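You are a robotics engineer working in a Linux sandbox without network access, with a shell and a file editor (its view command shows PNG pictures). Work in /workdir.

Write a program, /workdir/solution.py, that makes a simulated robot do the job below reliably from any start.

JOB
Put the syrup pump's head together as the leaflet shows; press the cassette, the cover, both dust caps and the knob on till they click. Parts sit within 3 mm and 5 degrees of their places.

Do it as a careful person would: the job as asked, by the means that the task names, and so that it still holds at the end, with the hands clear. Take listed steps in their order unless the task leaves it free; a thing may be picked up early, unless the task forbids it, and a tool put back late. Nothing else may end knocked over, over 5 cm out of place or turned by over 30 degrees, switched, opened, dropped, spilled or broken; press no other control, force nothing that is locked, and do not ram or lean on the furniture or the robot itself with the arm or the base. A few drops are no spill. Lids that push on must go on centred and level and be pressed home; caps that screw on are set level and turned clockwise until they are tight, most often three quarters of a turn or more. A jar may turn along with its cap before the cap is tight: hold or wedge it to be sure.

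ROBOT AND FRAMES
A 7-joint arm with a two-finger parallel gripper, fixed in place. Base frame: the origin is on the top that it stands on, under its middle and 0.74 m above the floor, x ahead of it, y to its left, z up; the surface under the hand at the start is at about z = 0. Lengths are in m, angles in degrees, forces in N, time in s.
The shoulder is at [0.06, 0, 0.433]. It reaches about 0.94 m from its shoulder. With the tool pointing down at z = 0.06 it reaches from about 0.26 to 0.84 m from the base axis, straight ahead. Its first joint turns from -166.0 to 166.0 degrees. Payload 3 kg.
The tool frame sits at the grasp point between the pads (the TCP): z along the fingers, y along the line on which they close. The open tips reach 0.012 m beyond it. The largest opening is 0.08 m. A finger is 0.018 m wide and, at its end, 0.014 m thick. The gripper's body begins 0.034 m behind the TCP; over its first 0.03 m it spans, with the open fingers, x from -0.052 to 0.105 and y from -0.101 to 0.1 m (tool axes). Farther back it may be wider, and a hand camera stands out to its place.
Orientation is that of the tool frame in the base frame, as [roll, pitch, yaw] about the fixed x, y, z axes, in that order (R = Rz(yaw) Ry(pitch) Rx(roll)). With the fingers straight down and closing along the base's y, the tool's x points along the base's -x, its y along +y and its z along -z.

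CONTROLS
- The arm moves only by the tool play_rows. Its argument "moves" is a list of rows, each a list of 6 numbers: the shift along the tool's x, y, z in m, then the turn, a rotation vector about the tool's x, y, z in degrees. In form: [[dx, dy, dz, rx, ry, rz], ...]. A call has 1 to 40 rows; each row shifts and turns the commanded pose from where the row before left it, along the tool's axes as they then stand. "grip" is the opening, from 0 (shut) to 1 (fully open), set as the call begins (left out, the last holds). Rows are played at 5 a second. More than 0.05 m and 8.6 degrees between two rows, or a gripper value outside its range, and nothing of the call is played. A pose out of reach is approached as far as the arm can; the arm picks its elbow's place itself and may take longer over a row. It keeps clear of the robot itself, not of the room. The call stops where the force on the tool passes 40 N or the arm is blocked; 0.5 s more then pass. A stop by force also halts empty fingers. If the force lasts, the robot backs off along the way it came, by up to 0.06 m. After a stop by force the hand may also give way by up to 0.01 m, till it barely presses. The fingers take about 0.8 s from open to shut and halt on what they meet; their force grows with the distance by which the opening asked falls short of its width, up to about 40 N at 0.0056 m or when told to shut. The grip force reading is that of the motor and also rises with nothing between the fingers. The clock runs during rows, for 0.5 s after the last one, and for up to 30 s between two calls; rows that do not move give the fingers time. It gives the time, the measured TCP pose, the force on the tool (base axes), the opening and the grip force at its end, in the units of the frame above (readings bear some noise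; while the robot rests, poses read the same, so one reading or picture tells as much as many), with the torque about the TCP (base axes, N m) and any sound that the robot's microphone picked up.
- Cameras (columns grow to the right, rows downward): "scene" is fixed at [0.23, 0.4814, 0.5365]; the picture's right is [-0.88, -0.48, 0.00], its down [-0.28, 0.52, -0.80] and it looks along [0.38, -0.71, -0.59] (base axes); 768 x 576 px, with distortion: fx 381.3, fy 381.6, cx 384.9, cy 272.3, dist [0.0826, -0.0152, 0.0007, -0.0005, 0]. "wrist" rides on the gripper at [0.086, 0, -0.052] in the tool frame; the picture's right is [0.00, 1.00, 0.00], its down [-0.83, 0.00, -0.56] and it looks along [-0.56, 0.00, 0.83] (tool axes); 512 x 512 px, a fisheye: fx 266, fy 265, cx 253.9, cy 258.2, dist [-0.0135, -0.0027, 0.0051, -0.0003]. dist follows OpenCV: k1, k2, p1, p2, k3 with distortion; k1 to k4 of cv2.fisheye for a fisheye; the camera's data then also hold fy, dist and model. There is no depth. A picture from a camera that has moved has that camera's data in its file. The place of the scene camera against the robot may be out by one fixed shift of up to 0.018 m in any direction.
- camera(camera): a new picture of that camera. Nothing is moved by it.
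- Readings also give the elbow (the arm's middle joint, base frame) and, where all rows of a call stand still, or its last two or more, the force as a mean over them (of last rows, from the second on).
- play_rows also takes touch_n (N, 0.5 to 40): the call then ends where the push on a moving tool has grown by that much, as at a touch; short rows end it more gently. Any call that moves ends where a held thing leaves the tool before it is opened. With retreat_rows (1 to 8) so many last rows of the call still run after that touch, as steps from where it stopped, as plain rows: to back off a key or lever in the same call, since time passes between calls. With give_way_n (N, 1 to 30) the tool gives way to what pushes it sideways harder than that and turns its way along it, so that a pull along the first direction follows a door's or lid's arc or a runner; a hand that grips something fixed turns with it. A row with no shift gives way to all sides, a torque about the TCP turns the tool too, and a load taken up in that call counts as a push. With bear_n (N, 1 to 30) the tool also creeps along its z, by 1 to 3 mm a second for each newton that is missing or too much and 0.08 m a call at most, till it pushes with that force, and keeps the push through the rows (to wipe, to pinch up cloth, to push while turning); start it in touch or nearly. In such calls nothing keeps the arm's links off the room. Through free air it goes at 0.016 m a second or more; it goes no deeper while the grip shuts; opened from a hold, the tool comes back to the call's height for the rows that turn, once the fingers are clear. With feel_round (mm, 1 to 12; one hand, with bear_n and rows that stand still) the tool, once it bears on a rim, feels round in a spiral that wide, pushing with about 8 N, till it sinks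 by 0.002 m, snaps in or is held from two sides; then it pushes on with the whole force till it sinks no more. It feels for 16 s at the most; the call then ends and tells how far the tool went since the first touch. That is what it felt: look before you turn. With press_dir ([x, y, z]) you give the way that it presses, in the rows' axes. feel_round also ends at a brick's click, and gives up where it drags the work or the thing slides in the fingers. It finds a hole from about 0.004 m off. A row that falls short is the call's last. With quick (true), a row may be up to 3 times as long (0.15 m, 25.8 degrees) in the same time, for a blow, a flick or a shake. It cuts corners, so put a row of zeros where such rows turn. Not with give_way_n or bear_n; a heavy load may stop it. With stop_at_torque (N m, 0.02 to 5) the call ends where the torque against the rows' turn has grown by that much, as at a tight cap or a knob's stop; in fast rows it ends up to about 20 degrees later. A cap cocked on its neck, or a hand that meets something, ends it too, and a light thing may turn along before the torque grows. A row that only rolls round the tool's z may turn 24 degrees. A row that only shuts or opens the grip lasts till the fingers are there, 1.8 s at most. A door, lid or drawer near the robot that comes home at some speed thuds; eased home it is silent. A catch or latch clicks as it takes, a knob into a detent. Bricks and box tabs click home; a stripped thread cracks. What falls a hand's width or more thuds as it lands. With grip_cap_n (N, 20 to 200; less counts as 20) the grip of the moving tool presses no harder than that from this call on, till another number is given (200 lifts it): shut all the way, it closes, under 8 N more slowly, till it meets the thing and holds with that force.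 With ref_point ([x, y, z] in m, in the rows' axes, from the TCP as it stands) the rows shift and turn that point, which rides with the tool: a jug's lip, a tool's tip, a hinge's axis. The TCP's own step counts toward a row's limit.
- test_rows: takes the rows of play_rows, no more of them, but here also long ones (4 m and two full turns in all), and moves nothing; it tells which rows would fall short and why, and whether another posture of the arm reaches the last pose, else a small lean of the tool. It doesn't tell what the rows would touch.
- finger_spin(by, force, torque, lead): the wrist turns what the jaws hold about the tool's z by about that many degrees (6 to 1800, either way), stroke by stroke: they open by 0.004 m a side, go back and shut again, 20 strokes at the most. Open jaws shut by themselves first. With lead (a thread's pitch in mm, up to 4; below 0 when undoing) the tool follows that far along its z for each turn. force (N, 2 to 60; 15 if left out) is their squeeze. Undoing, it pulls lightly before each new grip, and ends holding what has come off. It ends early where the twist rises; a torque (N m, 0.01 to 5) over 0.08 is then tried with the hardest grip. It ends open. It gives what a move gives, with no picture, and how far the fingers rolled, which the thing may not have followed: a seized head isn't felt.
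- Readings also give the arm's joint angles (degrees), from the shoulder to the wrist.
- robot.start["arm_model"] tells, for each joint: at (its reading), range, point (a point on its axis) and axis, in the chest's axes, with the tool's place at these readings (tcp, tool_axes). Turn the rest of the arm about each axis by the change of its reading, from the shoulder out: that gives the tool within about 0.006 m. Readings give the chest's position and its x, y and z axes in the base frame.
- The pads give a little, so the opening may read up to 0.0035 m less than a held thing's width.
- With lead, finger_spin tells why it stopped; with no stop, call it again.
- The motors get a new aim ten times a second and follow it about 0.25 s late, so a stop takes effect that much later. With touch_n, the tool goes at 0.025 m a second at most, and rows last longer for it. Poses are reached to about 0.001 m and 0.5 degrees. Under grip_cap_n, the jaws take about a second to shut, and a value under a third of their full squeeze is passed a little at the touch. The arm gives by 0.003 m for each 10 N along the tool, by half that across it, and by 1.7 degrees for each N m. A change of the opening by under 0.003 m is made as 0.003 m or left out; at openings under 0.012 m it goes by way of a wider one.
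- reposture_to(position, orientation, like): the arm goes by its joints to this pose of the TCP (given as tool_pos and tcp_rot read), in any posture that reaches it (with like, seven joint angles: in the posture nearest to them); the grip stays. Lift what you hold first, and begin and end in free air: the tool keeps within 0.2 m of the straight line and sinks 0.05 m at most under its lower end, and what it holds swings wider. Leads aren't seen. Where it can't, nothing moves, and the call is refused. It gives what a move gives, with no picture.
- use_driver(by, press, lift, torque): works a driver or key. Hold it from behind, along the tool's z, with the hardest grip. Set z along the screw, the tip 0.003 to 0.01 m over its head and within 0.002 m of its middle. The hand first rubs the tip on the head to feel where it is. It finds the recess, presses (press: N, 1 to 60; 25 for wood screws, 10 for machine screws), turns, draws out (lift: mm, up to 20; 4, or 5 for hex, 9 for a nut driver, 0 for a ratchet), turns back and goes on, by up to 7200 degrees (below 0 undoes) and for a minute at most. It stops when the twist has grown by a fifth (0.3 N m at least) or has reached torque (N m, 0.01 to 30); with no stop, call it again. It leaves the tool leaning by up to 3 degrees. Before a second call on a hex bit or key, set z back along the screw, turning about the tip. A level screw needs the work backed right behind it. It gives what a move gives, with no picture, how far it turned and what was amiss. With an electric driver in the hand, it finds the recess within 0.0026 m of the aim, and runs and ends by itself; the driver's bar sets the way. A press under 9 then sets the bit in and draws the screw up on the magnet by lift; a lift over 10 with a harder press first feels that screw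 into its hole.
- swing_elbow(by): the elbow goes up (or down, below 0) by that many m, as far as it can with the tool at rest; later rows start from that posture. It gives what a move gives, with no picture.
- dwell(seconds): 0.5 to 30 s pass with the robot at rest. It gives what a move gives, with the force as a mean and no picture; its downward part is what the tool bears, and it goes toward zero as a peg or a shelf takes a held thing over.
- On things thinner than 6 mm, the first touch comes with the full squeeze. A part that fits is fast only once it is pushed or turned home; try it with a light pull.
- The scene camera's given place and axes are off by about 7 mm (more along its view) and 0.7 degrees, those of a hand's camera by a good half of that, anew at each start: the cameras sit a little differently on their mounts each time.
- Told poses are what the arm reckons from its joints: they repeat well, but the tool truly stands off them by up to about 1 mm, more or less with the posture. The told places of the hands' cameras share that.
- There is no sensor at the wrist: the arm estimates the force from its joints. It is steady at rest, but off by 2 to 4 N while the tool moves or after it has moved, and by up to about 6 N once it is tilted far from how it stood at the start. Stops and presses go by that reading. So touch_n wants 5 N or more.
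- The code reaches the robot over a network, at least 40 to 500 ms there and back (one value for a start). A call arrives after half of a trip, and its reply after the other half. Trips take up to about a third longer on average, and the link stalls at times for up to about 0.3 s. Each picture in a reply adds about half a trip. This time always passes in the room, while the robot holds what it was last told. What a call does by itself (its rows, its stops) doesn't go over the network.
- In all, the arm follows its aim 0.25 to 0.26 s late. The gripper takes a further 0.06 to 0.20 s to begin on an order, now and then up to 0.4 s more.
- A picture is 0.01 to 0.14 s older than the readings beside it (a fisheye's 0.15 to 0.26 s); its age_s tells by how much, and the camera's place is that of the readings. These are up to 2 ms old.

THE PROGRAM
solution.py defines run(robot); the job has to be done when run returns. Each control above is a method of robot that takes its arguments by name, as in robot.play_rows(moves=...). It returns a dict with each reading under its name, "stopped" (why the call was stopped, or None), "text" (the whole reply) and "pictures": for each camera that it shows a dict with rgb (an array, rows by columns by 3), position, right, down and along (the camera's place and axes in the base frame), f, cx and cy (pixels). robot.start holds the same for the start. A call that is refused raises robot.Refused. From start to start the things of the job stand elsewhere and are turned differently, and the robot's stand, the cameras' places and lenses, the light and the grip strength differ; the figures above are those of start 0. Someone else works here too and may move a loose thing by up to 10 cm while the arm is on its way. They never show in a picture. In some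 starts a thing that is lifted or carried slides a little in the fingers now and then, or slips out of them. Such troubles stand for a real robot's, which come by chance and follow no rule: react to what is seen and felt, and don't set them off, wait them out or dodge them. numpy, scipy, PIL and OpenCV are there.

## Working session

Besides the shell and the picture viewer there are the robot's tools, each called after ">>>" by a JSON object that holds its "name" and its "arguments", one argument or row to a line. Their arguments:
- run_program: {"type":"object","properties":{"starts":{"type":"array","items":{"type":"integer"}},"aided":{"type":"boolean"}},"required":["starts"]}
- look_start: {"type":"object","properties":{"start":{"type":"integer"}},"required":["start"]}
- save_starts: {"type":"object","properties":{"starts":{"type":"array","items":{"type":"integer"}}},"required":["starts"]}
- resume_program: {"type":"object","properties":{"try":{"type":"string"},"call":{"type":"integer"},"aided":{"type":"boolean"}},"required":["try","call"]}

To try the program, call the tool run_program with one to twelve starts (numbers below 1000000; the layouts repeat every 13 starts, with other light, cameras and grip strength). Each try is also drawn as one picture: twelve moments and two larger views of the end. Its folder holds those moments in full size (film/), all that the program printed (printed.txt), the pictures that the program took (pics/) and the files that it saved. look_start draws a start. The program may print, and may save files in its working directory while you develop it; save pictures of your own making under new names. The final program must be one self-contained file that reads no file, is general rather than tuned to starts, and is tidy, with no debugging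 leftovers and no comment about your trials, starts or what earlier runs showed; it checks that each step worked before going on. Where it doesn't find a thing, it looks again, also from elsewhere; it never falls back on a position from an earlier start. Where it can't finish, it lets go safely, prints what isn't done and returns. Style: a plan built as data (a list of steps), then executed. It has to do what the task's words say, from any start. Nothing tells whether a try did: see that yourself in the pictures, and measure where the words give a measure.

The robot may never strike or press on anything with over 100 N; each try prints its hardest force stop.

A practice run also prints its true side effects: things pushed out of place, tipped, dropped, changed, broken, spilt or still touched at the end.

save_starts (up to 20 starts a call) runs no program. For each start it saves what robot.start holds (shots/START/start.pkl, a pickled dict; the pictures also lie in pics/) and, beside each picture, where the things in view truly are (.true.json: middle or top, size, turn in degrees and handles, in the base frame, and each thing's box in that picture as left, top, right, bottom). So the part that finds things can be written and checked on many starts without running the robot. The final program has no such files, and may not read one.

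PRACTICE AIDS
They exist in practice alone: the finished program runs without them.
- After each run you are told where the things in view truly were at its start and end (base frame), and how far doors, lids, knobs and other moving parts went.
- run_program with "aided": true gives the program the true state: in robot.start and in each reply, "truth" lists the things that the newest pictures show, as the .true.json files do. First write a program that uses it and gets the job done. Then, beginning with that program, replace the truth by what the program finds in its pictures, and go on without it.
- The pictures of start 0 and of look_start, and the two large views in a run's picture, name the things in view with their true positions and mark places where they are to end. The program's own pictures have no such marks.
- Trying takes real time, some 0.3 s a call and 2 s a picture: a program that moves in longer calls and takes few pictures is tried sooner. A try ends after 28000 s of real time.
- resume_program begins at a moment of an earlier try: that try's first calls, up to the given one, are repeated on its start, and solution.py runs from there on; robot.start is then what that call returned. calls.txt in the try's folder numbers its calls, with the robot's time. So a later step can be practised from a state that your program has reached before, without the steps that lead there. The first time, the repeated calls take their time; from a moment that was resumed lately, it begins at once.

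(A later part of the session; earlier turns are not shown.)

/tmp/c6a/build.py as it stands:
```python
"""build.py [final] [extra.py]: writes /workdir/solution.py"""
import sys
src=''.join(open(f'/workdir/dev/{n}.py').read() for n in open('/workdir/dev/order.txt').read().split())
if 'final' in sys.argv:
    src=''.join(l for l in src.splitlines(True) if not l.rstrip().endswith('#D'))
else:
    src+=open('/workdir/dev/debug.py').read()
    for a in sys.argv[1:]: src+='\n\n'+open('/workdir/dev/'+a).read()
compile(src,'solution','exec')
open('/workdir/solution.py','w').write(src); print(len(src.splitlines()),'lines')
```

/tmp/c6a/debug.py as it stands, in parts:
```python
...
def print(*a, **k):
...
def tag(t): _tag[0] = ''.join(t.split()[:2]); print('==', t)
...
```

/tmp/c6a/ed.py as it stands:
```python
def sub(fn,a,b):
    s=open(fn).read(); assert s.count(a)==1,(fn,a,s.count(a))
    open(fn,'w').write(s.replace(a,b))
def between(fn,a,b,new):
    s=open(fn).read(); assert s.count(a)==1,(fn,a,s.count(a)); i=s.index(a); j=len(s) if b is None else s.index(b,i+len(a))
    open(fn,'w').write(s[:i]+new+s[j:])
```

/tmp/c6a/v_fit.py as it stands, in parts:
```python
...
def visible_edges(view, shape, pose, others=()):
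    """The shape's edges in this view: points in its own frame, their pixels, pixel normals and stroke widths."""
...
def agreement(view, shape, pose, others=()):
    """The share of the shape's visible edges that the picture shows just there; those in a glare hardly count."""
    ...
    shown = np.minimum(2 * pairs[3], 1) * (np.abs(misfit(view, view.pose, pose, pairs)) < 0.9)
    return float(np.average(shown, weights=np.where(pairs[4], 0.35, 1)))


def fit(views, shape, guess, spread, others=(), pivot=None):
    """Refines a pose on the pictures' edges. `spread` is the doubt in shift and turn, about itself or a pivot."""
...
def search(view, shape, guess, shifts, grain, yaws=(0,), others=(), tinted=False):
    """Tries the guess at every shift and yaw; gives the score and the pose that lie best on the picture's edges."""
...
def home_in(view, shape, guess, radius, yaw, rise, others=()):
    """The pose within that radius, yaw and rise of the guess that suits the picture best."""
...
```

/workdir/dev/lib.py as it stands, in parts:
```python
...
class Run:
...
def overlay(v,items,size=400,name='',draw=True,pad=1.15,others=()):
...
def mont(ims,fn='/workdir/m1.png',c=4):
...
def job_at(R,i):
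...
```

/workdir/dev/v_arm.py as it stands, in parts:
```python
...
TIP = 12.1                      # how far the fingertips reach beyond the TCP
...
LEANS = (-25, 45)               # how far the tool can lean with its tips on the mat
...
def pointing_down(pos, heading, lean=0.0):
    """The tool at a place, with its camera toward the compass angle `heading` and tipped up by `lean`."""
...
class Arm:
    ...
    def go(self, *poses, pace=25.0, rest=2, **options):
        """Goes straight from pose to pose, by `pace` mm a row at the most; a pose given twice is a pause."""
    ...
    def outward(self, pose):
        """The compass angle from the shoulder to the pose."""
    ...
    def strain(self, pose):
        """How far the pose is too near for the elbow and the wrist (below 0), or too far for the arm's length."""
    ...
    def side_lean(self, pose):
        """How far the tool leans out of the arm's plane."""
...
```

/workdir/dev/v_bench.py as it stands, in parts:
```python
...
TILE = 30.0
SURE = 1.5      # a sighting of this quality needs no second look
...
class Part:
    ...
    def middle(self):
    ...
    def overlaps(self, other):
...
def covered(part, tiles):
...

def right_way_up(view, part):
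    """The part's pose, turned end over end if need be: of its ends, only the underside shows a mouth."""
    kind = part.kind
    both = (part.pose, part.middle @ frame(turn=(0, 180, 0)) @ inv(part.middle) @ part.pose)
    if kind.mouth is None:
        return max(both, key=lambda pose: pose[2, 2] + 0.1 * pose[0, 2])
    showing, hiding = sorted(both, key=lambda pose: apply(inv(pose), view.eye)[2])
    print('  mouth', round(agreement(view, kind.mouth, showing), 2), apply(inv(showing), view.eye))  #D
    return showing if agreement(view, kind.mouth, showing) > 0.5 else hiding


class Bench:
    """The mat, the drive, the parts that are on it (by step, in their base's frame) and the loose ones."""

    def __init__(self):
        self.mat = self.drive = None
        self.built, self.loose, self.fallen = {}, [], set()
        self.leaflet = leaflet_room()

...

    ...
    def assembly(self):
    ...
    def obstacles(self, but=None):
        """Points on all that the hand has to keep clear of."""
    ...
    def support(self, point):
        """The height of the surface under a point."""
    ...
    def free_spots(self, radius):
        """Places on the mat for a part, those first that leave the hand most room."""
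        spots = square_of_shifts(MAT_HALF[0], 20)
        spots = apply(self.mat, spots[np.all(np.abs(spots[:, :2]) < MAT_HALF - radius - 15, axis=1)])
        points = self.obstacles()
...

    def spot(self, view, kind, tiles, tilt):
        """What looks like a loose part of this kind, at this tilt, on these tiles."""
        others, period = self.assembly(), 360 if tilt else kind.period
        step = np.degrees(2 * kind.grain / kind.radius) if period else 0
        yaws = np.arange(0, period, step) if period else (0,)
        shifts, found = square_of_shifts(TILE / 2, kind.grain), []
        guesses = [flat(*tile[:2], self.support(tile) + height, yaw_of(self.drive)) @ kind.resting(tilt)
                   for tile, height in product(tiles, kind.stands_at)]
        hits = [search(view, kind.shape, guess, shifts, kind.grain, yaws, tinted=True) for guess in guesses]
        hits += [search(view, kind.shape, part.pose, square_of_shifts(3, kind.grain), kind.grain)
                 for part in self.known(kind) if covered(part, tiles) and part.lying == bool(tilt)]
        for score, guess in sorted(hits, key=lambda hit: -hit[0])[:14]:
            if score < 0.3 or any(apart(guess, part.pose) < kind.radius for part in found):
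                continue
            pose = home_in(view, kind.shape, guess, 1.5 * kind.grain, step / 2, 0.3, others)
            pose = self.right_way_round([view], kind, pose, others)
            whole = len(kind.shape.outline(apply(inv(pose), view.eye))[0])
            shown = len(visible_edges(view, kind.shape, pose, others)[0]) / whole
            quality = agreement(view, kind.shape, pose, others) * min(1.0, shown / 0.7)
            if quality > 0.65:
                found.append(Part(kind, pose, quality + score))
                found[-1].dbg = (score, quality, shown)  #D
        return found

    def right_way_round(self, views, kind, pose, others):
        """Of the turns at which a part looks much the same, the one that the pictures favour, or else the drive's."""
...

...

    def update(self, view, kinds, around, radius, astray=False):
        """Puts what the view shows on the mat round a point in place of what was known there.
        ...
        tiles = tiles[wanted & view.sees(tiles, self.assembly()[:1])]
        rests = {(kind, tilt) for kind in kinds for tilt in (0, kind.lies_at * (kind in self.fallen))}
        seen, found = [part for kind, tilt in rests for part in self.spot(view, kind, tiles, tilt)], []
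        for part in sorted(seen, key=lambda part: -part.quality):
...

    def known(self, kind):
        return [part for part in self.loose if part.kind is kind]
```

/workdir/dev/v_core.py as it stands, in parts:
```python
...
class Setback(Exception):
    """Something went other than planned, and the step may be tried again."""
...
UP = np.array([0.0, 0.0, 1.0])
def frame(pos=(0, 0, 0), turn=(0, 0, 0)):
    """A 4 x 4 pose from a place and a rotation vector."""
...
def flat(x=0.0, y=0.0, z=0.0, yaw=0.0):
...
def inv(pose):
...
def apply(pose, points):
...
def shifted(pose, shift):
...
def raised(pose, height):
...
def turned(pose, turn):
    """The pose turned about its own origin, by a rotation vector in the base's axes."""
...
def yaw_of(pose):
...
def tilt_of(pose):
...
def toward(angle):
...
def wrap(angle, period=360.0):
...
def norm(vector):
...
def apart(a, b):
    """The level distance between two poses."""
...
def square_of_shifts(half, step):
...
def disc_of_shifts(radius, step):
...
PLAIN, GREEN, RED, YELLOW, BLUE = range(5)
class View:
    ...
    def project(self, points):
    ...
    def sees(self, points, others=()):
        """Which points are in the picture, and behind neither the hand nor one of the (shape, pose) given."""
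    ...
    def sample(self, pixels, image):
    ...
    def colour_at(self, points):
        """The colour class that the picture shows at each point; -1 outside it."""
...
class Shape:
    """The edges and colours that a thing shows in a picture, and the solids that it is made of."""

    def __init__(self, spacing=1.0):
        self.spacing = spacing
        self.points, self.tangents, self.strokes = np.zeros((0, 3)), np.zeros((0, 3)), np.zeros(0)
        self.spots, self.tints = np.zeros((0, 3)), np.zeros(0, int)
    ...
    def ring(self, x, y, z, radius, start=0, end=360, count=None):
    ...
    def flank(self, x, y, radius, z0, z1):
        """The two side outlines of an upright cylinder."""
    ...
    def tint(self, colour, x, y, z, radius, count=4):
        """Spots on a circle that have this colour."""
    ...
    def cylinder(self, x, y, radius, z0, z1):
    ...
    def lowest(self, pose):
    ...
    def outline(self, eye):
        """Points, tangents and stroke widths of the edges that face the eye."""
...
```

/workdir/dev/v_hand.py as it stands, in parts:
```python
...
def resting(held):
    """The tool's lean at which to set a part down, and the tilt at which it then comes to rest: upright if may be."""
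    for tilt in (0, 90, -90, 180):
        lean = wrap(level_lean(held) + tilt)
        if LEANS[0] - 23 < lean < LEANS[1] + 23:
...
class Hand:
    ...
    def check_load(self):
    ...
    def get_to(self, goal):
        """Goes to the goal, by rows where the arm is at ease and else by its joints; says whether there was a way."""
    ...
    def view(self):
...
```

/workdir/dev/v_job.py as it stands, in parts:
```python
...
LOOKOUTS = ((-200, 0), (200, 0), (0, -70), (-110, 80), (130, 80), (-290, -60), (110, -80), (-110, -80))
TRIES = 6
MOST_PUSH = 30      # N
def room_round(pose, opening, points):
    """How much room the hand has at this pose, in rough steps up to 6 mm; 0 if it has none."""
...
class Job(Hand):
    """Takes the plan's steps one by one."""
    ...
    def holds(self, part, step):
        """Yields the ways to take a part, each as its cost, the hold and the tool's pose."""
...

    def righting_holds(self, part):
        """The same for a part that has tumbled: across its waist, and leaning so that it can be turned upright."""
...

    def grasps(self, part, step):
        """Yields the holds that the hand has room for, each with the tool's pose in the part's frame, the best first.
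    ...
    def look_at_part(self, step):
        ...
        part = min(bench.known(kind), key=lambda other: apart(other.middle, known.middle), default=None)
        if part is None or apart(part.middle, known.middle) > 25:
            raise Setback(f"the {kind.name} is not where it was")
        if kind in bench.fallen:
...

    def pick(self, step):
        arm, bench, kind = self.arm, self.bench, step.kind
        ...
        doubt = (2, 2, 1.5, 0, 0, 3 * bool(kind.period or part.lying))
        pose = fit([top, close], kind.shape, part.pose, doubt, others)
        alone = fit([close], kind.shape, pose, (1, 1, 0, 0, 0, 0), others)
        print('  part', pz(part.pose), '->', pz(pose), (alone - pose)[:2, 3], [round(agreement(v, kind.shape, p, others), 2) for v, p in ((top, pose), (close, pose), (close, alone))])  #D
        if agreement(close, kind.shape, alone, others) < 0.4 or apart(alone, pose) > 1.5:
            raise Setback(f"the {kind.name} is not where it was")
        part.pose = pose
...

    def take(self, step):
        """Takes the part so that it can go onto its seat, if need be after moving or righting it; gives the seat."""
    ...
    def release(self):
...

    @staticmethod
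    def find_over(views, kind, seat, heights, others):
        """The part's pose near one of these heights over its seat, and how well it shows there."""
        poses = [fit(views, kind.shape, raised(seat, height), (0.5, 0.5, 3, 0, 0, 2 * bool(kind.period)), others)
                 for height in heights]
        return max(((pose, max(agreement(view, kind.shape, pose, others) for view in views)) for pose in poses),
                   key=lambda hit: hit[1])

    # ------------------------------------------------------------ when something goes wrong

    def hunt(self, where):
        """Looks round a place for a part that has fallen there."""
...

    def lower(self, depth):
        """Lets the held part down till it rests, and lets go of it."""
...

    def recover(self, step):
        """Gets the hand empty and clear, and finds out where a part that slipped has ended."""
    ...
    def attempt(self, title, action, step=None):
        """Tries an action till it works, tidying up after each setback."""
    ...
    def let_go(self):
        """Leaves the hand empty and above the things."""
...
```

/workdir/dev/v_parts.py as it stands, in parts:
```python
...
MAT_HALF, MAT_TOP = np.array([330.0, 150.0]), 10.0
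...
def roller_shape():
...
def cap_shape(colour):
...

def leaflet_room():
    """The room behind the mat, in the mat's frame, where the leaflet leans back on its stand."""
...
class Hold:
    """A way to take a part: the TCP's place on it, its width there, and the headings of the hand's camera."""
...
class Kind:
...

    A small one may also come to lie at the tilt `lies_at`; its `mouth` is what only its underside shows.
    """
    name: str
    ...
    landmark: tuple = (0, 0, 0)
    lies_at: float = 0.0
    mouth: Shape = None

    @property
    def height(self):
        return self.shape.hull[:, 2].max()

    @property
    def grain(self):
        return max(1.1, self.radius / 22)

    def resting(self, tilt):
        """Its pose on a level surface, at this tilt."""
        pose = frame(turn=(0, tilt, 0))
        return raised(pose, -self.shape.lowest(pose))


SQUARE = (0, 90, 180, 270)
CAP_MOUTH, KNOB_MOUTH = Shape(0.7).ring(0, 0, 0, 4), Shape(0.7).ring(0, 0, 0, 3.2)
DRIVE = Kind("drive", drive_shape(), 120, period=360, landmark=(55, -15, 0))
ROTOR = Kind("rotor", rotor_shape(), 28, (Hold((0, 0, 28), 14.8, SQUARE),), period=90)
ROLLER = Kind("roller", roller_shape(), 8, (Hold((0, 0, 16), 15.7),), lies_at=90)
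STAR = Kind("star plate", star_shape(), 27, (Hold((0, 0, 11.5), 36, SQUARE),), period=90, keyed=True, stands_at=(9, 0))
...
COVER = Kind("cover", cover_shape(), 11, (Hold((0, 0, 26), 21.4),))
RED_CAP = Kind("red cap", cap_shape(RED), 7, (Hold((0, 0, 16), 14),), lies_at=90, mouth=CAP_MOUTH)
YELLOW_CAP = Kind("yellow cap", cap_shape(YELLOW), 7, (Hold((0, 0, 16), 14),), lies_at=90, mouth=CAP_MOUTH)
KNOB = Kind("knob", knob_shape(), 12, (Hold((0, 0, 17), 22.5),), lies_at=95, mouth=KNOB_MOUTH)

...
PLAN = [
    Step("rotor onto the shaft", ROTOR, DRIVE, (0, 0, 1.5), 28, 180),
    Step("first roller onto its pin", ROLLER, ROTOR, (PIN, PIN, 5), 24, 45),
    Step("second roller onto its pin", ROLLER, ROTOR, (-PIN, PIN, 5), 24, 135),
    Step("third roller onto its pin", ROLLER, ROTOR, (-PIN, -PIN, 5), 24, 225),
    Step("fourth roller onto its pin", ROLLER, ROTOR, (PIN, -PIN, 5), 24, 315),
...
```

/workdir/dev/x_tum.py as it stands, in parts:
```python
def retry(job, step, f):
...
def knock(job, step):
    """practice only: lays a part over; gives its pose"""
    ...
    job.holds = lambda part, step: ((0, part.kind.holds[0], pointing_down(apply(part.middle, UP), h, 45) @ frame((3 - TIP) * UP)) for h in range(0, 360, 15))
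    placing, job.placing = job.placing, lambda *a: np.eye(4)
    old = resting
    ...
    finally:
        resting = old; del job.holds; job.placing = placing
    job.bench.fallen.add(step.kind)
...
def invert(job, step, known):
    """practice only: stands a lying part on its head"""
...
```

```bash
cd /workdir/dev; grep -v '^  cal\|^  case\|swung\|^   \. \|^  way [1-9]' ../runs/026_start114/log.txt | sed -n '/== knock knob/,$p' | sed 's/   view /v/; s/\.00//g' | cut -c1-170 | awk '/^v/{printf "%s ", $1; next} {print}' | head -90
```

```text
== knock knob
v13   grasp (-3.13 -5.62 16.58 yaw -119.14 tilt 45)
v14   part (419.70 68.50 9.78 yaw 179.14 tilt 0) -> (419.90 68.50 9.63 yaw 179.14 tilt 0) [ 0.22 -0.01] [0.96, 1.0, 1.0]
== ends knob
v15 v16 v17 v18 == invert knob
v19 setback the knob is not where it was
v20 setback the knob is not where it was
v21   mouth 0.28 [-88.02 -91.28   4.77]
  grasp (9.07 0 10.94 yaw 0 tilt 85)
v22   part (541.74 139.06 20.55 yaw 91.67 tilt 85) -> (542.14 138.69 20.98 yaw 92.80 tilt 85) [0.01 0.  ] [0.37, 0.16, 0.16]
setback the knob is not where it was
v23   mouth 0.05 [-83.6   48.39 -47.17]
  grasp (-9.07 0 9.36 yaw -180 tilt 95)
v24   part (568.12 109.98 22.19 yaw 118.71 tilt 95) -> (568.18 110.32 21.84 yaw 118.64 tilt 95) [-1.36  0.59] [0.7, 0.36, 0.33]
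setback the knob is not where it was
== knock red cap
v25   grasp (-1.57 -6.24 15.43 yaw -104.14 tilt 45)
v26   part (284.91 69.82 9.85 yaw 179.14 tilt 0) -> (284.92 69.85 9.62 yaw 179.14 tilt 0) [0.41 0.59] [1.0, 0.33, 1.0]
== ends red cap
v27 v28 v29 v30 == invert red cap
v31 setback the red cap is not where it was
v32   loose [('yellow cap', 340, 69, 10, 1.72), ('roller', 675, 39, 10, 1.71), ('star plate', 728, -72, 19, 1.69), ('roller', 620, 40, 10, 1.69), ('cassette', 253, -75, 10, 1
v33   loose [('knob', 304, -65, 22, 1.86), ('knob', 251, -37, 22, 1.81), ('roller', 675, 39, 10, 1.71), ('star plate', 728, -72, 19, 1.69), ('cassette', 252, -75, 10, 1.69), 
v34   loose [('knob', 251, -37, 22, 1.81), ('roller', 565, 41, 10, 1.73), ('knob', 548, 123, 22, 1.71), ('star plate', 728, -72, 19, 1.69), ('red cap', 575, 96, 17, 1.67), ('
v35   mouth 0.2 [ 90.55  28.71 -65.98]
setback the hand has no room round the red cap
v36   mouth 0.11 [-87.69 -30.04 -63.94]
setback the hand has no room round the red cap
v37   mouth 0.11 [-87.47 -28.77 -64.49]
setback the hand has no room round the red cap
== knock yellow cap
v38   grasp (5.62 -3.13 15.43 yaw -29.14 tilt 45)
  refused (375.13 97.61 82.37 yaw 150 tilt 45) [102.9   64.98 -39.45 164.82  15.17 -27.86 -84.13]
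  grasp (-3.13 -5.62 15.43 yaw -119.14 tilt 45)
v39   part (339.76 68.68 9.96 yaw 179.14 tilt 0) -> (339.84 68.66 10.72 yaw 179.14 tilt 0) [0.2  0.82] [0.96, 0.31, 1.0]
== ends yellow cap
v40 v41 v42   no posture (470.64 125.55 50 yaw 30.02 tilt 25)
== invert yellow cap
v43   mouth 0.01 [ 48.31 -72.72 -68.54]
  grasp (4.42 -7.96 9 yaw -60.95 tilt 90)
v44   part (480.80 126.32 16.97 yaw 89.57 tilt 90) -> (480.76 126.28 16.89 yaw 89.43 tilt 90) [0.02 0.01] [0.97, 0.97, 0.97]
== head yellow cap
v45 v46 v47 == right yellow cap
v48   mouth 0.09 [-41.31 -76.82 -70.  ]
setback the hand has no room round the yellow cap
v49   mouth 0.06 [-59.92 -66.53 -67.64]
setback the hand has no room round the yellow cap
v50   mouth 0.11 [-87.55  19.74 -67.43]
  grasp (8.25 -0 12.85 yaw -0 tilt 65)
v51   part (443.51 121.56 16.95 yaw -164.65 tilt 90) -> (443.23 121.49 16.57 yaw -164.60 tilt 90) [ 0.12 -0.02] [0.99, 0.92, 0.94]
v52   mouth 0.4 [  5.26   7.17 -78.23]
  grasp (0 0 16 yaw -60 tilt 0)
v53   part (444.28 121.43 10.37 yaw 14.96 tilt 0) -> (444.17 121.44 11.36 yaw 14.96 tilt 0) [-0.   -0.08] [0.99, 0.96, 0.96]
== knock roller
v54   grasp (-1.57 -6.24 16.43 yaw -104.14 tilt 45)
v55   part (729.70 38.70 9.79 yaw 179.14 tilt 0) -> (729.69 38.79 9.33 yaw 179.14 tilt 0) [-0.14  0.59] [0.99, 0.46, 0.98]
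== ends roller
v56 v57 v58 v59 
```

```bash
cd /workdir/dev; cat >> lib.py <<'EOF'
def crop(v,p,size=200,half=17):
    c=v.project(np.array([p],float))[0]; w=2*half*v.focal[0]/norm(np.array(p)-v.eye); s=size/w
    M=np.array([[s,0,size/2-s*c[0]],[0,s,size/2-s*c[1]]])
    im=cv2.warpAffine(v.rgb,M,(size,size),flags=cv2.INTER_CUBIC); im=(255*(im/255.)**0.75).astype(np.uint8)
    cv2.putText(im,v.name[:4],(3,14),0,0.5,(255,255,0),1); return im
def true_of(v,word,tilted=False):
    return next((t for t in v.truth if word in t['name'] and (t['tilt'] or not tilted)),None)
EOF
cat > t.py <<'EOF'
from lib import *
R=Run('/workdir/runs/026_start114'); ims=[]
for ids,w in (((15,16,17,18,19,22,23,24),'knob'),((27,28,29,30,31,35),'red'),((40,41,42,43,45,48),'yellow'),((56,57,58,59),'roller')):
    for i in ids:
        t=true_of(R[i],w,w=='roller')
        if t: ims.append(crop(R[i],np.array(t['centre'])*1000)); print(i,t['centre'],t['tilt'],t['yaw'],end=' | ')
mont(ims,c=6)
EOF
python3 t.py
```

```text
15 [0.556, 0.126, 0.021] 90 -75.0 | 16 [0.556, 0.126, 0.021] 90 -75.0 | 17 [0.556, 0.126, 0.021] 90 -75.0 | 18 [0.556, 0.126, 0.021] 90 -75.0 | 19 [0.556, 0.126, 0.021] 90 -75.0 | 22 [0.556, 0.126, 0.021] 90 -75.0 | 23 [0.556, 0.126, 0.021] 90 -75.0 | 24 [0.556, 0.126, 0.021] 90 -75.0 | 27 [0.553, 0.124, 0.04] 90 -74.0 | 28 [0.553, 0.124, 0.04] 90 -74.0 | 29 [0.581, 0.093, 0.017] 90 -112.0 | 30 [0.581, 0.093, 0.017] 90 -112.0 | 31 [0.581, 0.093, 0.017] 90 -112.0 | 35 [0.581, 0.093, 0.017] 90 -112.0 | 40 [0.474, 0.123, 0.017] 90 119.0 | 41 [0.474, 0.123, 0.017] 90 119.0 | 42 [0.474, 0.123, 0.017] 90 119.0 | 43 [0.474, 0.123, 0.017] 90 119.0 | 45 [0.451, 0.124, 0.017] 90 -74.0 | 48 [0.451, 0.124, 0.017] 90 -74.0 | 56 [0.675, 0.122, 0.018] 90 -76.0 | 57 [0.675, 0.122, 0.018] 90 -76.0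 | 58 [0.675, 0.122, 0.018] 90 -76.0 | 59 [0.675, 0.122, 0.018] 90 -76.0 | 
```

View /workdir/m1.png

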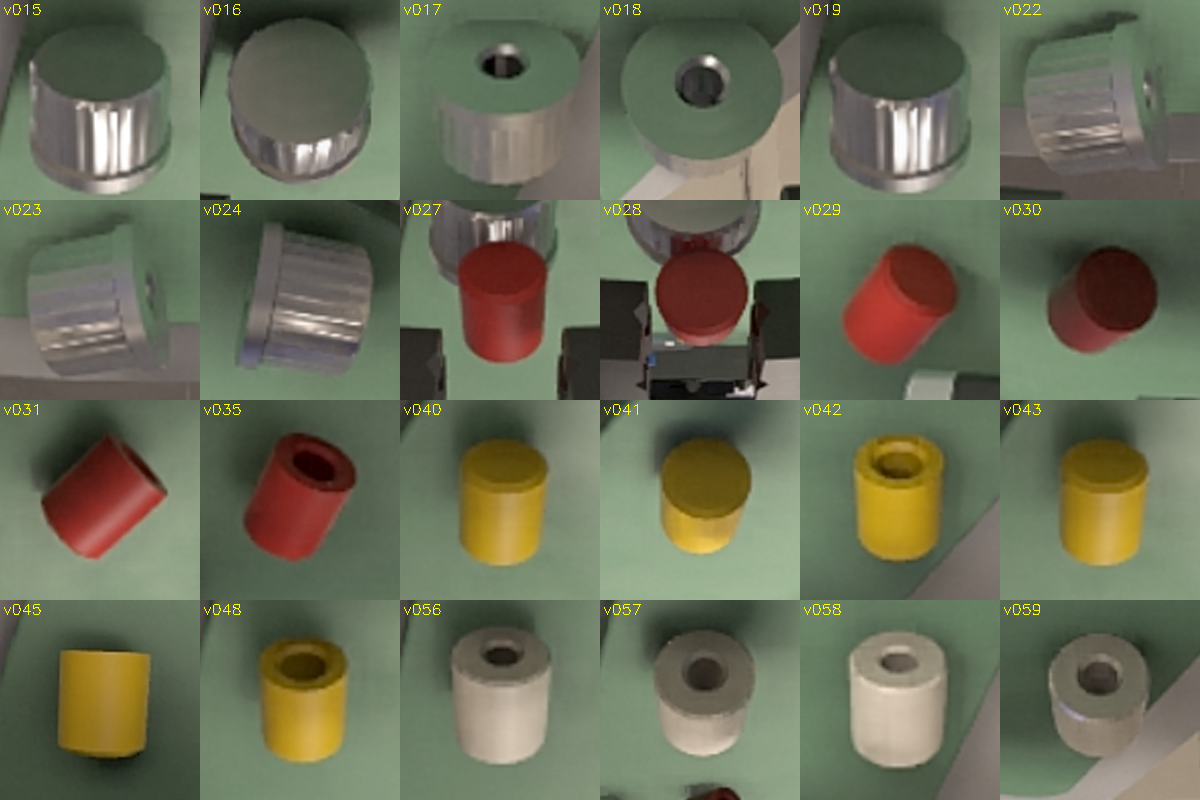

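```bash
cd /workdir/dev; cat > t.py <<'EOF'
from ed import *
sub('v_parts.py','''    A small one may also come to lie at the tilt `lies_at`; its `mouth` is what only its underside shows.
''','''    One that can topple has a shape for that; a `blind` one has a hole in its underside only.
''')
sub('v_parts.py','''    lies_at: float = 0.0
    mouth: Shape = None
''','''    toppled: Shape = None
    blind: bool = False
''')
between('v_parts.py','    def resting(self, tilt):','SQUARE = (','''    def resting(self, tilt):
        """Its pose on a level surface, at this tilt."""
        pose = frame(turn=(0, tilt, 0))
        return raised(pose, -self.shape.lowest(pose))


''')
sub('v_parts.py',"CAP_MOUTH, KNOB_MOUTH = Shape(0.7).ring(0, 0, 0, 4), Shape(0.7).ring(0, 0, 0, 3.2)\n","")
sub('v_parts.py','15.7),), lies_at=90)','15.7),), toppled=roller_shape())')
sub('v_parts.py','cap_shape(RED), 7, (Hold((0, 0, 16), 14),), lies_at=90, mouth=CAP_MOUTH)','cap_shape(RED), 7, (Hold((0, 0, 16), 14),), toppled=cap_shape(RED), blind=True)')
sub('v_parts.py','cap_shape(YELLOW), 7, (Hold((0, 0, 16), 14),), lies_at=90, mouth=CAP_MOUTH)','cap_shape(YELLOW), 7, (Hold((0, 0, 16), 14),), toppled=cap_shape(YELLOW), blind=True)')
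sub('v_parts.py','lies_at=95, mouth=KNOB_MOUTH)','toppled=toppled_knob_shape(), blind=True)')
sub('v_parts.py','def leaflet_room():','''def toppled_knob_shape():
    shape = Shape(0.7).ring(0, 0, 18.3, 10.55).ring(0, 0, 0, 12).ring(0, 0, 2.8, 12).ring(0, 0, 0, 3.9, count=40)
    shape.flank(0, 0, 10.9, 4, 17).tint(PLAIN, 0, 0, 9, 5)
    return shape.cylinder(0, 0, 10.55, 0, 18.3).cylinder(0, 0, 12, 0, 2.8)


def leaflet_room():''')
between('v_bench.py','def right_way_up(view, part):','class Bench:','''def right_way_up(view, part):
    """The part's pose, turned end over end if need be: a dark hole in the end that shows marks the underside."""
    both = (part.pose, part.middle @ frame(turn=(0, 180, 0)) @ inv(part.middle) @ part.pose)
    if not part.kind.blind:
        return max(both, key=lambda pose: apply(pose, (0, 0, 1e4)) @ (0.1, 0, 1))
    shown, hidden = sorted(both, key=lambda pose: apply(inv(pose), view.eye)[2])
    rings = np.array([[radius * toward(angle) for angle in range(0, 360, 15)] for radius in (1, 2.5, 6)])
    *hole, rim = view.sample(view.project(apply(shown, rings)), view.image).sum(2)
    part.dark = np.percentile(hole, 25) / np.median(rim)  #D
    print('  mouth', round(part.dark, 2), apply(inv(shown), view.eye))  #D
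    return shown if np.percentile(hole, 25) < 0.85 * np.median(rim) else hidden


''')
between('v_bench.py','    def spot(self, view, kind, tiles, tilt):','    def right_way_round(','''    def spot(self, view, kind, tiles, tilt):
        """What looks like a loose part of this kind, at this tilt, on these tiles."""
        shape, period = kind.toppled if tilt else kind.shape, 360 if tilt == 90 else kind.period
        step = np.degrees(2 * kind.grain / kind.radius) if period else 0
        yaws = np.arange(0, period, step) if period else (0,)
        others, shifts, found = self.assembly(), square_of_shifts(TILE / 2, kind.grain), []
        guesses = [flat(*tile[:2], self.support(tile) + height, yaw_of(self.drive)) @ kind.resting(tilt)
                   for tile, height in product(tiles, kind.stands_at)]
        hits = [search(view, shape, guess, shifts, kind.grain, yaws, tinted=True) for guess in guesses]
        hits += [search(view, shape, part.pose, square_of_shifts(3, kind.grain), kind.grain)
                 for part in self.known(kind) if covered(part, tiles) and abs(tilt_of(part.pose) - tilt) < 20]
        for score, guess in sorted(hits, key=lambda hit: -hit[0])[:14]:
            if score < 0.3 or any(apart(guess, part.pose) < kind.radius for part in found):
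                continue
            pose = home_in(view, shape, guess, 1.5 * kind.grain, step / 2, 0.3, others)
            pose = self.right_way_round([view], kind, pose, others)
            whole = len(shape.outline(apply(inv(pose), view.eye))[0])
            shown = len(visible_edges(view, shape, pose, others)[0]) / whole
            quality = agreement(view, shape, pose, others) * min(1.0, shown / 0.7)
            if quality > 0.65:
                found.append(Part(kind, pose, quality + score))
                found[-1].dbg = (score, quality, shown)  #D
        return found

''')
sub('v_bench.py',"        rests = {(kind, tilt) for kind in kinds for tilt in (0, kind.lies_at * (kind in self.fallen))}\n",
"        rests = [(kind, tilt) for kind, tilt in product(set(kinds), (0, 90, 180))\n                 if not tilt or kind.toppled and kind in self.fallen]\n")
sub('v_bench.py','''    @property
    def tumbled(self):''','''    @property
    def shape(self):
        return self.kind.toppled if self.tumbled else self.kind.shape

    @property
    def tumbled(self):''')
s=open('v_job.py').read()
i=s.index('    def pick(self, step):'); j=s.index('    def take(self, step):')
b=s[i:j].replace("fit([top, close], kind.shape","fit([top, close], part.shape").replace("fit([close], kind.shape","fit([close], part.shape").replace("agreement(v, kind.shape","agreement(v, part.shape").replace("agreement(close, kind.shape","agreement(close, part.shape")
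open('v_job.py','w').write(s[:i]+b+s[j:])
EOF
python3 t.py
cat > t.py <<'EOF'
import lib
from lib import *
import time
lib.print=lambda *a,**k:None
R=Run('/workdir/runs/026_start114')
src=open('v_bench.py').read()
for ids,w,kind in (((15,16,17,18,19,20,21,22,23,24,29,34,35,59),'knob',KNOB),((29,30,31,35,36,37),'red',RED_CAP),((40,41,42,43,45,48,49,50,52),'yellow',YELLOW_CAP)):
  for i in ids:
    t=true_of(R[i],w)
    if not t: continue
    p=np.array(t['centre'])*1000
    j=job_at(R,i); b=j.bench; b.fallen={kind}; b.loose=[]
    b.update(R[i],[kind],p,70,True)
    out=[]
    for x in b.loose:
        up=right_way_up(R[i],x)
        out.append(((x.middle[:3,3]-p).round(1).tolist(),round(tilt_of(x.pose)),round(wrap(np.degrees(np.arctan2(up[1,2],up[0,2]))-t['yaw'])),np.round(x.dbg,2).tolist(),round(float(x.dark),2)))
    print(w,i,out)
EOF
python3 t.py
```

```text
knob 15 [([0.4, -0.1, 1.3], 90, 91, [0.54, 0.77, 1.0], 0.99)]
knob 16 [([-34.8, -68.8, -2.1], 0, -106, [0.52, 0.66, 0.71], 0.77)]
knob 17 []
knob 18 [([5.7, 69.7, -9.0], 90, -146, [0.54, 0.77, 0.9], 1.0)]
knob 19 [([0.5, 0.2, 1.2], 90, 90, [0.47, 0.71, 1.0], 0.99)]
knob 20 [([0.2, 1.0, 0.7], 90, -91, [0.39, 0.86, 0.91], 0.99)]
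knob 21 [([-4.7, -0.5, -1.8], 0, 75, [0.43, 0.7, 1.0], 1.25)]
knob 22 []
knob 23 []
knob 24 []
knob 29 []
knob 34 []
knob 35 []
knob 59 []
red 29 [([1.2, -0.0, 0.0], 90, -89, [0.67, 0.95, 0.95], 1.01)]
red 30 [([0.6, -0.1, 0.0], 90, -90, [0.62, 0.94, 1.0], 0.91)]
red 31 []
red 35 [([1.0, 0.3, 0.1], 90, -89, [0.72, 0.99, 1.0], 0.26)]
red 36 [([1.0, -0.1, -0.1], 90, -90, [0.72, 0.99, 1.0], 0.21)]
red 37 [([1.0, -0.0, -0.1], 90, -90, [0.73, 0.99, 1.0], 0.22)]
yellow 40 [([-0.2, -0.4, -0.0], 90, -90, [0.59, 0.98, 1.0], 0.89)]
yellow 41 [([0.4, -0.2, -0.3], 90, -90, [0.6, 0.99, 1.0], 0.92)]
yellow 42 [([-0.5, -0.6, -0.1], 90, -90, [0.68, 0.98, 1.0], 0.74)]
yellow 43 [([-0.2, -0.5, 0.0], 90, -90, [0.6, 0.97, 1.0], 0.89)]
yellow 45 [([0.6, -0.3, 0.3], 90, 89, [0.69, 0.95, 0.96], 0.94)]
yellow 48 [([0.4, -0.3, -0.0], 90, -91, [0.67, 0.94, 1.0], 0.43)]
yellow 49 [([0.6, -0.1, -0.1], 90, -91, [0.67, 0.99, 1.0], 0.49)]
yellow 50 [([0.2, -0.3, -0.0], 90, -91, [0.66, 0.98, 1.0], 0.46)]
yellow 52 [([0.3, 0.4, -0.6], 0, 151, [0.86, 0.96, 0.68], 0.1)]
```

```bash
cd /workdir/dev; cat > t.py <<'EOF'
import lib
from lib import *
R=Run('/workdir/runs/026_start114'); ims=[]
for i in (15,17,18,20,21,22,23,24,29,34,35,59):
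    v=R[i]; P=flat(556,126,21.2,15)@frame(turn=(0,90,0))@frame((0,0,-9.15))
    P2=fit([v],KNOB.toppled,P,(1,1,0.5,0,0,2))
    col=v.colour_at(apply(P2,KNOB.toppled.spots))
    sc=search(v,KNOB.toppled,P2,square_of_shifts(1.1,1.1),1.1)[0]
    print(i,round(agreement(v,KNOB.toppled,P2),2),round(sc,2),col,(P2-P)[:3,3])
    ims.append(overlay(v,[(KNOB.toppled,P2)],size=200,name=str(i),pad=1.4))
mont(ims,c=6)
v=R[31]; P=flat(581,93,17.2,-112-90)@frame(turn=(0,90,0))@frame((0,0,-8))
P=fit([v],RED_CAP.shape,P,(2,2,0.3,0,0,3)); print(agreement(v,RED_CAP.shape,P),v.colour_at(apply(P,RED_CAP.shape.spots)),search(v,RED_CAP.shape,P,square_of_shifts(1.1,1.1),1.1)[0],v.project(P[None,:3,3]), v.sees(P[None,:3,3]))
EOF
python3 t.py
```

```text
15 0.76 0.55 [1 0 0 0] [ 0.3  -0.15  0.98]
17 0.53 0.38 [1 1 0 1] [0.1  0.75 0.31]
18 0.67 0.57 [1 1 1 1] [-3.04 -0.94  1.44]
20 0.88 0.45 [0 0 0 0] [ 0.39  0.35 -0.44]
21 0.72 0.54 [1 0 0 0] [0.42 0.35 0.87]
22 0.66 0.34 [0 0 0 0] [ 0.37 -0.13 -0.21]
23 0.59 0.35 [0 0 0 0] [0.13 0.31 0.13]
24 0.61 0.45 [0 0 0 0] [ 0.38  0.09 -0.57]
29 0.6 0.4 [1 1 0 1] [0.45 0.6  0.39]
34 0.74 0.41 [0 0 0 0] [1.   0.21 0.  ]
35 0.66 0.46 [0 0 0 0] [0.29 0.24 0.39]
59 0.0 0.0 [-1 -1 -1 -1] [0. 0. 0.]
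0.782608695652174 [2 2 2 2 2 2 2 2] 0.5776617027961186 [[359.66 241.98]] [ True]
```

View /workdir/m1.png

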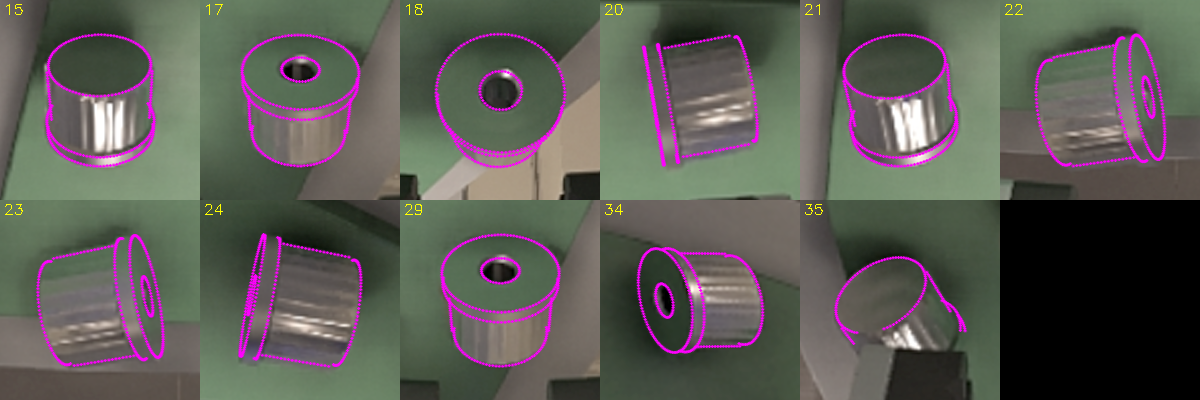

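```bash
cd /workdir/dev; cat > t.py <<'EOF'
from ed import *
between('v_parts.py','def toppled_knob_shape():','def leaflet_room():','''def toppled_knob_shape():
    """On its side, with -x up, its ends mirror the mat and only part of its outline shows."""
    shape = Shape(0.7, shows=0.8).ring(0, 0, 18.3, 10.55).ring(0, 0, 0, 12).ring(0, 0, 2.8, 12).ring(0, 0, 0, 3.7)
    shape.flank(0, 0, 10.9, 4, 17).tint(PLAIN, -9, 0, 7, 2).tint(PLAIN, -9, 0, 14, 2)
    return shape.cylinder(0, 0, 10.55, 0, 18.3).cylinder(0, 0, 12, 0, 2.8)


''')
sub('v_core.py','''    def __init__(self, spacing=1.0):
        self.spacing = spacing
''','''    def __init__(self, spacing=1.0, shows=1.0):
        self.spacing, self.shows = spacing, shows
''')
sub('v_fit.py','weights=np.where(pairs[4], 0.35, 1)))','weights=np.where(pairs[4], 0.35, 1))) / shape.shows')
sub('v_bench.py','0.85 * np.median(rim)','0.82 * np.median(rim)')
EOF
python3 t.py
cat > t.py <<'EOF'
import lib
from lib import *
import time
lib.print=lambda *a,**k:None
R=Run('/workdir/runs/026_start114')
for ids,w,kind in (((15,16,17,18,19,20,21,22,23,24,29,34,35),'knob',KNOB),((31,),'red',RED_CAP)):
  for i in ids:
    t=true_of(R[i],w)
    if not t: continue
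    p=np.array(t['centre'])*1000
    j=job_at(R,i); b=j.bench; b.fallen={kind}; b.loose=[]
    b.update(R[i],[kind],p,50,True)
    out=[]
    for x in b.loose:
        up=right_way_up(R[i],x)
        out.append(((x.middle[:3,3]-p).round(1).tolist(),round(tilt_of(x.pose)),round(wrap(np.degrees(np.arctan2(up[1,2],up[0,2]))-t['yaw'])),np.round(x.dbg,2).tolist(),round(float(x.dark),2)))
    print(w,i,out)
v=R[31]; P=flat(581,93,17.2,-112-90)@frame(turn=(0,90,0))@frame((0,0,-8))
for flip in (0,180):
    g=flat(581,93,10,-112-90+flip)@RED_CAP.resting(90)
    s,g=search(v,RED_CAP.shape,g,square_of_shifts(15,1.1),1.1,np.arange(0,360,18),tinted=True); h=home_in(v,RED_CAP.shape,g,1.65,9,0.3)
    print(s,Part(RED_CAP,g).middle[:3,3],g[:3,2],Part(RED_CAP,h).middle[:3,3],h[:3,2],agreement(v,RED_CAP.shape,h))
EOF
python3 t.py
```

```text
knob 15 [([0.4, -0.1, 1.3], 90, 91, [0.54, 0.97, 1.0], 0.99)]
knob 16 [([2.5, 0.8, 1.3], 90, 91, [0.63, 0.81, 1.0], 0.96)]
knob 17 []
knob 18 [([0.6, 63.8, -9.1], 90, -146, [0.53, 0.84, 0.91], 0.98)]
knob 19 [([0.5, 0.2, 1.2], 90, 90, [0.47, 0.89, 1.0], 0.99)]
knob 20 [([0.2, 1.0, 0.7], 90, -91, [0.39, 1.07, 0.91], 0.99)]
knob 21 [([-21.2, 23.4, 1.1], 90, -16, [0.53, 0.76, 0.85], 1.04)]
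knob 22 []
knob 23 []
knob 24 []
knob 29 [([0.1, 0.7, 1.0], 90, 91, [0.41, 0.75, 1.0], 0.2)]
knob 34 [([-4.1, -6.9, 1.0], 90, 4, [0.35, 0.67, 0.9], 0.95)]
knob 35 []
red 31 []
0.5835277853978426 [581.82  92.2   17.2 ] [ 0.93 -0.37  0.  ] [582.26  92.98  17.3 ] [ 0.93 -0.37  0.  ] 0.782608695652174
0.5835277853978474 [581.82  92.2   17.2 ] [ 0.93 -0.37  0.  ] [582.26  92.98  17.3 ] [ 0.93 -0.37  0.  ] 0.782608695652174
```

```bash
cd /workdir/dev; cat > t.py <<'EOF'
import lib
from lib import *
R=Run('/workdir/runs/026_start114')
for i,kind,p in ((31,RED_CAP,(581,93,17)),(22,KNOB,(556,126,21)),(23,KNOB,(556,126,21)),(21,KNOB,(556,126,21)),(17,KNOB,(556,126,21))):
    v=R[i]; j=job_at(R,i); b=j.bench; b.loose=[]; shape=kind.toppled
    tiles=disc_of_shifts(30,30)+(*p[:2],20)
    step=np.degrees(2*kind.grain/kind.radius)
    hits=[search(v,shape,flat(*t[:2],10,yaw_of(b.drive))@kind.resting(90),square_of_shifts(15,1.1),1.1,np.arange(y,y+45,step),tinted=True) for t in tiles for y in range(0,360,45)]
    out=[]
    for s,g in sorted(hits,key=lambda h:-h[0])[:30]:
        h=home_in(v,shape,g,1.65,step/2,0.3)
        out.append((round(s,2),int(norm(Part(kind,h).middle[:2,3]-p[:2])),round(agreement(v,shape,h),2)))
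    print(i,out[:4],[(k,o) for k,o in enumerate(out) if o[1]<2 or o[2]>0.65])
EOF
time python3 t.py
```

```text
31 [(0.58, 7, 0.53), (0.52, 1, 0.78), (0.46, 5, 0.52), (0.45, 5, 0.45)] [(1, (0.52, 1, 0.78)), (5, (0.41, 1, 0.77)), (7, (0.4, 1, 0.79))]
22 [(0.53, 66, 0.0), (0.47, 52, 0.67), (0.47, 49, 0.0), (0.46, 53, 0.28)] [(1, (0.47, 52, 0.67)), (7, (0.39, 50, 0.67)), (12, (0.33, 61, 0.67)), (13, (0.32, 1, 0.46)), (16, (0.31, 0, 0.82))]
23 [(0.34, 2, 0.54), (0.32, 2, 0.43), (0.31, 2, 0.56), (0.31, 0, 0.5)] [(3, (0.31, 0, 0.5)), (4, (0.3, 0, 0.74))]
21 [(0.54, 31, 0.75), (0.53, 27, 0.72), (0.53, 25, 0.56), (0.51, 0, 0.92)] [(0, (0.54, 31, 0.75)), (1, (0.53, 27, 0.72)), (3, (0.51, 0, 0.92)), (4, (0.49, 27, 0.72)), (14, (0.4, 25, 0.68)), (19, (0.39, 26, 0.67)), (20, (0.38, 32, 0.76))]
17 [(0.52, 61, 0.0), (0.43, 66, 0.0), (0.41, 67, 0.0), (0.37, 0, 0.62)] [(3, (0.37, 0, 0.62)), (5, (0.34, 64, 0.84))]
real	0m8.486s
user	0m8.529s
sys	0m0.108s
```

```bash
cd /workdir/dev; cat > t.py <<'EOF'
from ed import *
between('v_bench.py','        yaws = np.arange(0, period, step) if period else (0,)\n        others','            pose = home_in(view, shape, guess','''        sectors = np.array_split(np.arange(0, period, step) if period else [0], 8 if tilt == 90 else 1)
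        others, shifts, found = self.assembly(), square_of_shifts(TILE / 2, kind.grain), []
        guesses = [flat(*tile[:2], self.support(tile) + height, yaw_of(self.drive)) @ kind.resting(tilt)
                   for tile, height in product(tiles, kind.stands_at)]
        hits = [search(view, shape, guess, shifts, kind.grain, yaws, tinted=True)
                for guess, yaws in product(guesses, sectors)]
        hits += [search(view, shape, part.pose, square_of_shifts(3, kind.grain), kind.grain)
                 for part in self.known(kind) if covered(part, tiles) and abs(tilt_of(part.pose) - tilt) < 20]
        for score, guess in sorted(hits, key=lambda hit: -hit[0])[:10 + 4 * len(sectors)]:
            if score < 0.28:
                break
''')
sub('v_bench.py','''            if quality > 0.65:
                found.append(Part(kind, pose, quality + score))
''','''            if quality > 0.65:
                doubted = sum(dud.kind is kind and dud.overlaps(Part(kind, pose)) for dud in self.duds)
                found.append(Part(kind, pose, quality + score - 0.2 * doubted))
''')
sub('v_bench.py','        self.built, self.loose, self.fallen = {}, [], set()\n','        self.built, self.loose, self.duds, self.fallen = {}, [], [], set()\n')
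sub('v_bench.py','''    """The mat, the drive, the parts that are on it (by step, in their base's frame) and the loose ones."""
''','''    """The mat, the drive, the parts that are on it (by step, in their base's frame) and the loose ones.

    `duds` are sightings that a closer look didn't bear out; the kinds in `fallen` may lie any way up.
    """
''')
sub('v_bench.py','''    def known(self, kind):''','''    def forget(self, part):
        """Drops a sighting that has proved wrong, and gives the setback for it."""
        self.loose = [other for other in self.loose if other is not part]
        self.duds.append(part)
        return Setback(f"the {part.kind.name} is not where it was")

    def known(self, kind):''')
sub('v_bench.py','MAT_HALF - radius - 15','MAT_HALF - radius - 25')
sub('v_job.py','''apart(part.middle, known.middle) > 25:
            raise Setback(f"the {kind.name} is not where it was")''','''apart(part.middle, known.middle) > 25:
            raise bench.forget(known)''')
sub('v_job.py','''apart(alone, pose) > 1.5:
            raise Setback(f"the {kind.name} is not where it was")''','''apart(alone, pose) > 1.5:
            raise bench.forget(part)''')
between('v_job.py','    def righting_holds(self, part):','    def grasps(','''    @staticmethod
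    def righting_holds(part):
        """The same for a part that has tumbled: best across its waist, and leaning so that it can be turned upright."""
        across, lengthwise = part.kind.holds[0], Hold((0, 0, 0), part.kind.height)
        along = np.degrees(np.arctan2(part.pose[1, 2], part.pose[0, 2]))
        for swing, lean in product(SQUARE if part.lying else across.headings, (0, 20, *LEANS)):
            pose = pointing_down(part.middle[:3, 3], along + swing, lean) @ frame((3 - TIP) * UP)
            hold = lengthwise if part.lying and swing % 180 else across
            yield resting(inv(pose) @ part.pose)[1] / 2 + abs(lean) / 10, hold, pose

''')
sub('v_hand.py','''    for tilt in (0, 90, -90, 180):
''','''    if abs(held[1, 2]) > 0.7:
        return 0.0, 90
    for tilt in (0, 90, -90, 180):
''')
between('v_job.py','    def lower(self, depth):','    def recover(','''    def landed(self, tool):
        """The held part as it comes to rest if it is let go at this pose of the tool."""
        kind, pose = self.part.kind, tool @ self.held
        axis = np.cross(UP, pose[:3, 2])
        pose = turned(pose, (resting(self.held)[1] - tilt_of(pose)) * axis / max(norm(axis), 1e-9))
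        return Part(kind, raised(pose, self.bench.support(pose[:3, 3]) - kind.shape.lowest(pose)), SURE)

    def lower(self, depth):
        """Lets the held part down till it rests, and lets go of it."""
        self.arm.go(raised(self.arm.aim, -depth), pace=2, touch_n=7)
        self.check_load()
        self.bench.loose.append(self.landed(self.arm.pose))
        self.release()

    def can_right(self, part):
        """Whether the part is upright, or can be taken so that it may be set down upright."""
        return not part.tumbled or any(not resting(inv(grasp))[1] for _, grasp in islice(self.grasps(part, None), 1))

    def set_down(self):
        """Puts the held part on the mat, as near to upright as the hand can, where it is easy to take again."""
        arm, bench, kind, points = self.arm, self.bench, self.part.kind, self.bench.obstacles()
        lean, tilt = resting(self.held)

        def awkwardness(pose):
            part = pose @ self.held
            if tilt:
                return -part[:3, 2] @ toward(arm.outward(pose))
            return abs(wrap(yaw_of(part) - yaw_of(bench.drive))) if kind.period else arm.side_lean(pose)

        for spot in bench.free_spots(kind.radius)[:120:3]:
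            poses = filter(arm.can_face, (pointing_down(spot, heading, lean) for heading in range(0, 360, 15)))
            for pose in sorted(poses, key=awkwardness)[:7]:
                part = pose @ self.held
                goal = shifted(pose, (*(spot[:2] - part[:2, 3]), MAT_TOP - kind.shape.lowest(part)))
                if not arm.strain(goal) and room_round(goal, arm.opening + 6, points) > 1:
                    if self.can_right(self.landed(goal)) and self.get_to(raised(goal, 15)):
                        return self.lower(15.5)
        raise Setback(f"there is no room to set the {kind.name} down")

''')
sub('v_job.py',"TRIES = 6","TRIES = 8")
EOF
python3 t.py
cat > x_a.py <<'EOF'
def run(robot):
    """practice only: every small part is laid over or stood on its head just before its step"""
    job = Job(robot)
    job.attempt("finding the parts", job.prepare)
    for k, step in enumerate(PLAN):
        if k in (1, 4, 8, 9, 10):
            tag('knock ' + step.kind.name)
            part = retry(job, step, lambda: knock(job, step))
            if part and k in (9, 10 * (job.arm.robot.start['joint angles'][0] * 10 % 2 < 1)):
                tag('invert ' + step.kind.name)
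                retry(job, step, lambda: invert(job, step, part))
        try:
            job.attempt(step.title, partial(job.mount, step), step)
        except Setback as e:
            print('FAILED ' + str(e)); job.let_go()
            if k < 8: return
EOF
sed -i 's/^    placing, job.placing = job.placing, lambda \*a: np.eye(4)/    placing, job.placing = job.placing, lambda *a: np.eye(4); can, job.can_right = job.can_right, lambda p: True/; s/resting = old; del job.holds; job.placing = placing/resting = old; del job.holds; job.placing = placing; job.can_right = can/' x_tum.py
python3 build.py x_tum.py x_a.py
```

```text
1802 lines
```

>>> {"name": "run_program", "arguments": {
  "starts": [115],
  "aided": true
}}

```text
start 115: the program ran to its end; ended at 1082 s after 621 calls; force stops 0; side effects: none; picture: runs/027_start115/film.png
truly, at the start (base frame, m): pump drive middle [0.48, -0.075, 0.063], turned -179.0 degrees; pump rotor middle [0.655, -0.071, 0.027], turned -179.0 degrees; pump roller middle [0.748, 0.041, 0.019], turned 91.0 degrees; pump roller middle [0.693, 0.04, 0.019], turned 91.0 degrees; pump roller middle [0.638, 0.039, 0.019], turned 91.0 degrees; pump roller middle [0.583, 0.037, 0.019], turned 91.0 degrees; star plate middle [0.75, -0.069, 0.021], turned -179.0 degrees; tube cassette middle [0.276, -0.082, 0.035], turned -179.0 degrees; clear pump cover middle [0.212, 0.053, 0.023], turned 91.0 degrees; red dust cap middle [0.302, 0.055, 0.019], turned 91.0 degrees; yellow dust cap middle [0.357, 0.057, 0.019], turned 91.0 degrees; speed knob middle [0.437, 0.059, 0.019], turned 91.0 degrees; green parts board middle [0.479, -0.015, 0.01], turned -179.0 degrees
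truly, at the end (base frame, m): pump drive middle [0.481, -0.075, 0.063], turned -179.0 degrees; pump rotor middle [0.502, -0.087, 0.091], turned -179.0 degrees; pump roller middle [0.488, -0.073, 0.088], turned -170.0 degrees; pump roller middle [0.517, -0.072, 0.088], turned 135.0 degrees; pump roller middle [0.489, -0.101, 0.088], turned 46.0 degrees; star plate middle [0.503, -0.087, 0.099], turned -178.0 degrees; tube cassette middle [0.503, -0.079, 0.097], turned -179.0 degrees; clear pump cover middle [0.503, -0.087, 0.117], turned -119.0 degrees; red dust cap middle [0.533, -0.035, 0.12], turned 90.0 degrees; yellow dust cap middle [0.471, -0.037, 0.119], turned 52.0 degrees; speed knob middle [0.41, -0.041, 0.081], turned -11.0 degrees; green parts board middle [0.479, -0.015, 0.01], turned -179.0 degrees; dosing pump leaflet middle [0.144, -0.322, 0.133], turned -175.0 degrees
```

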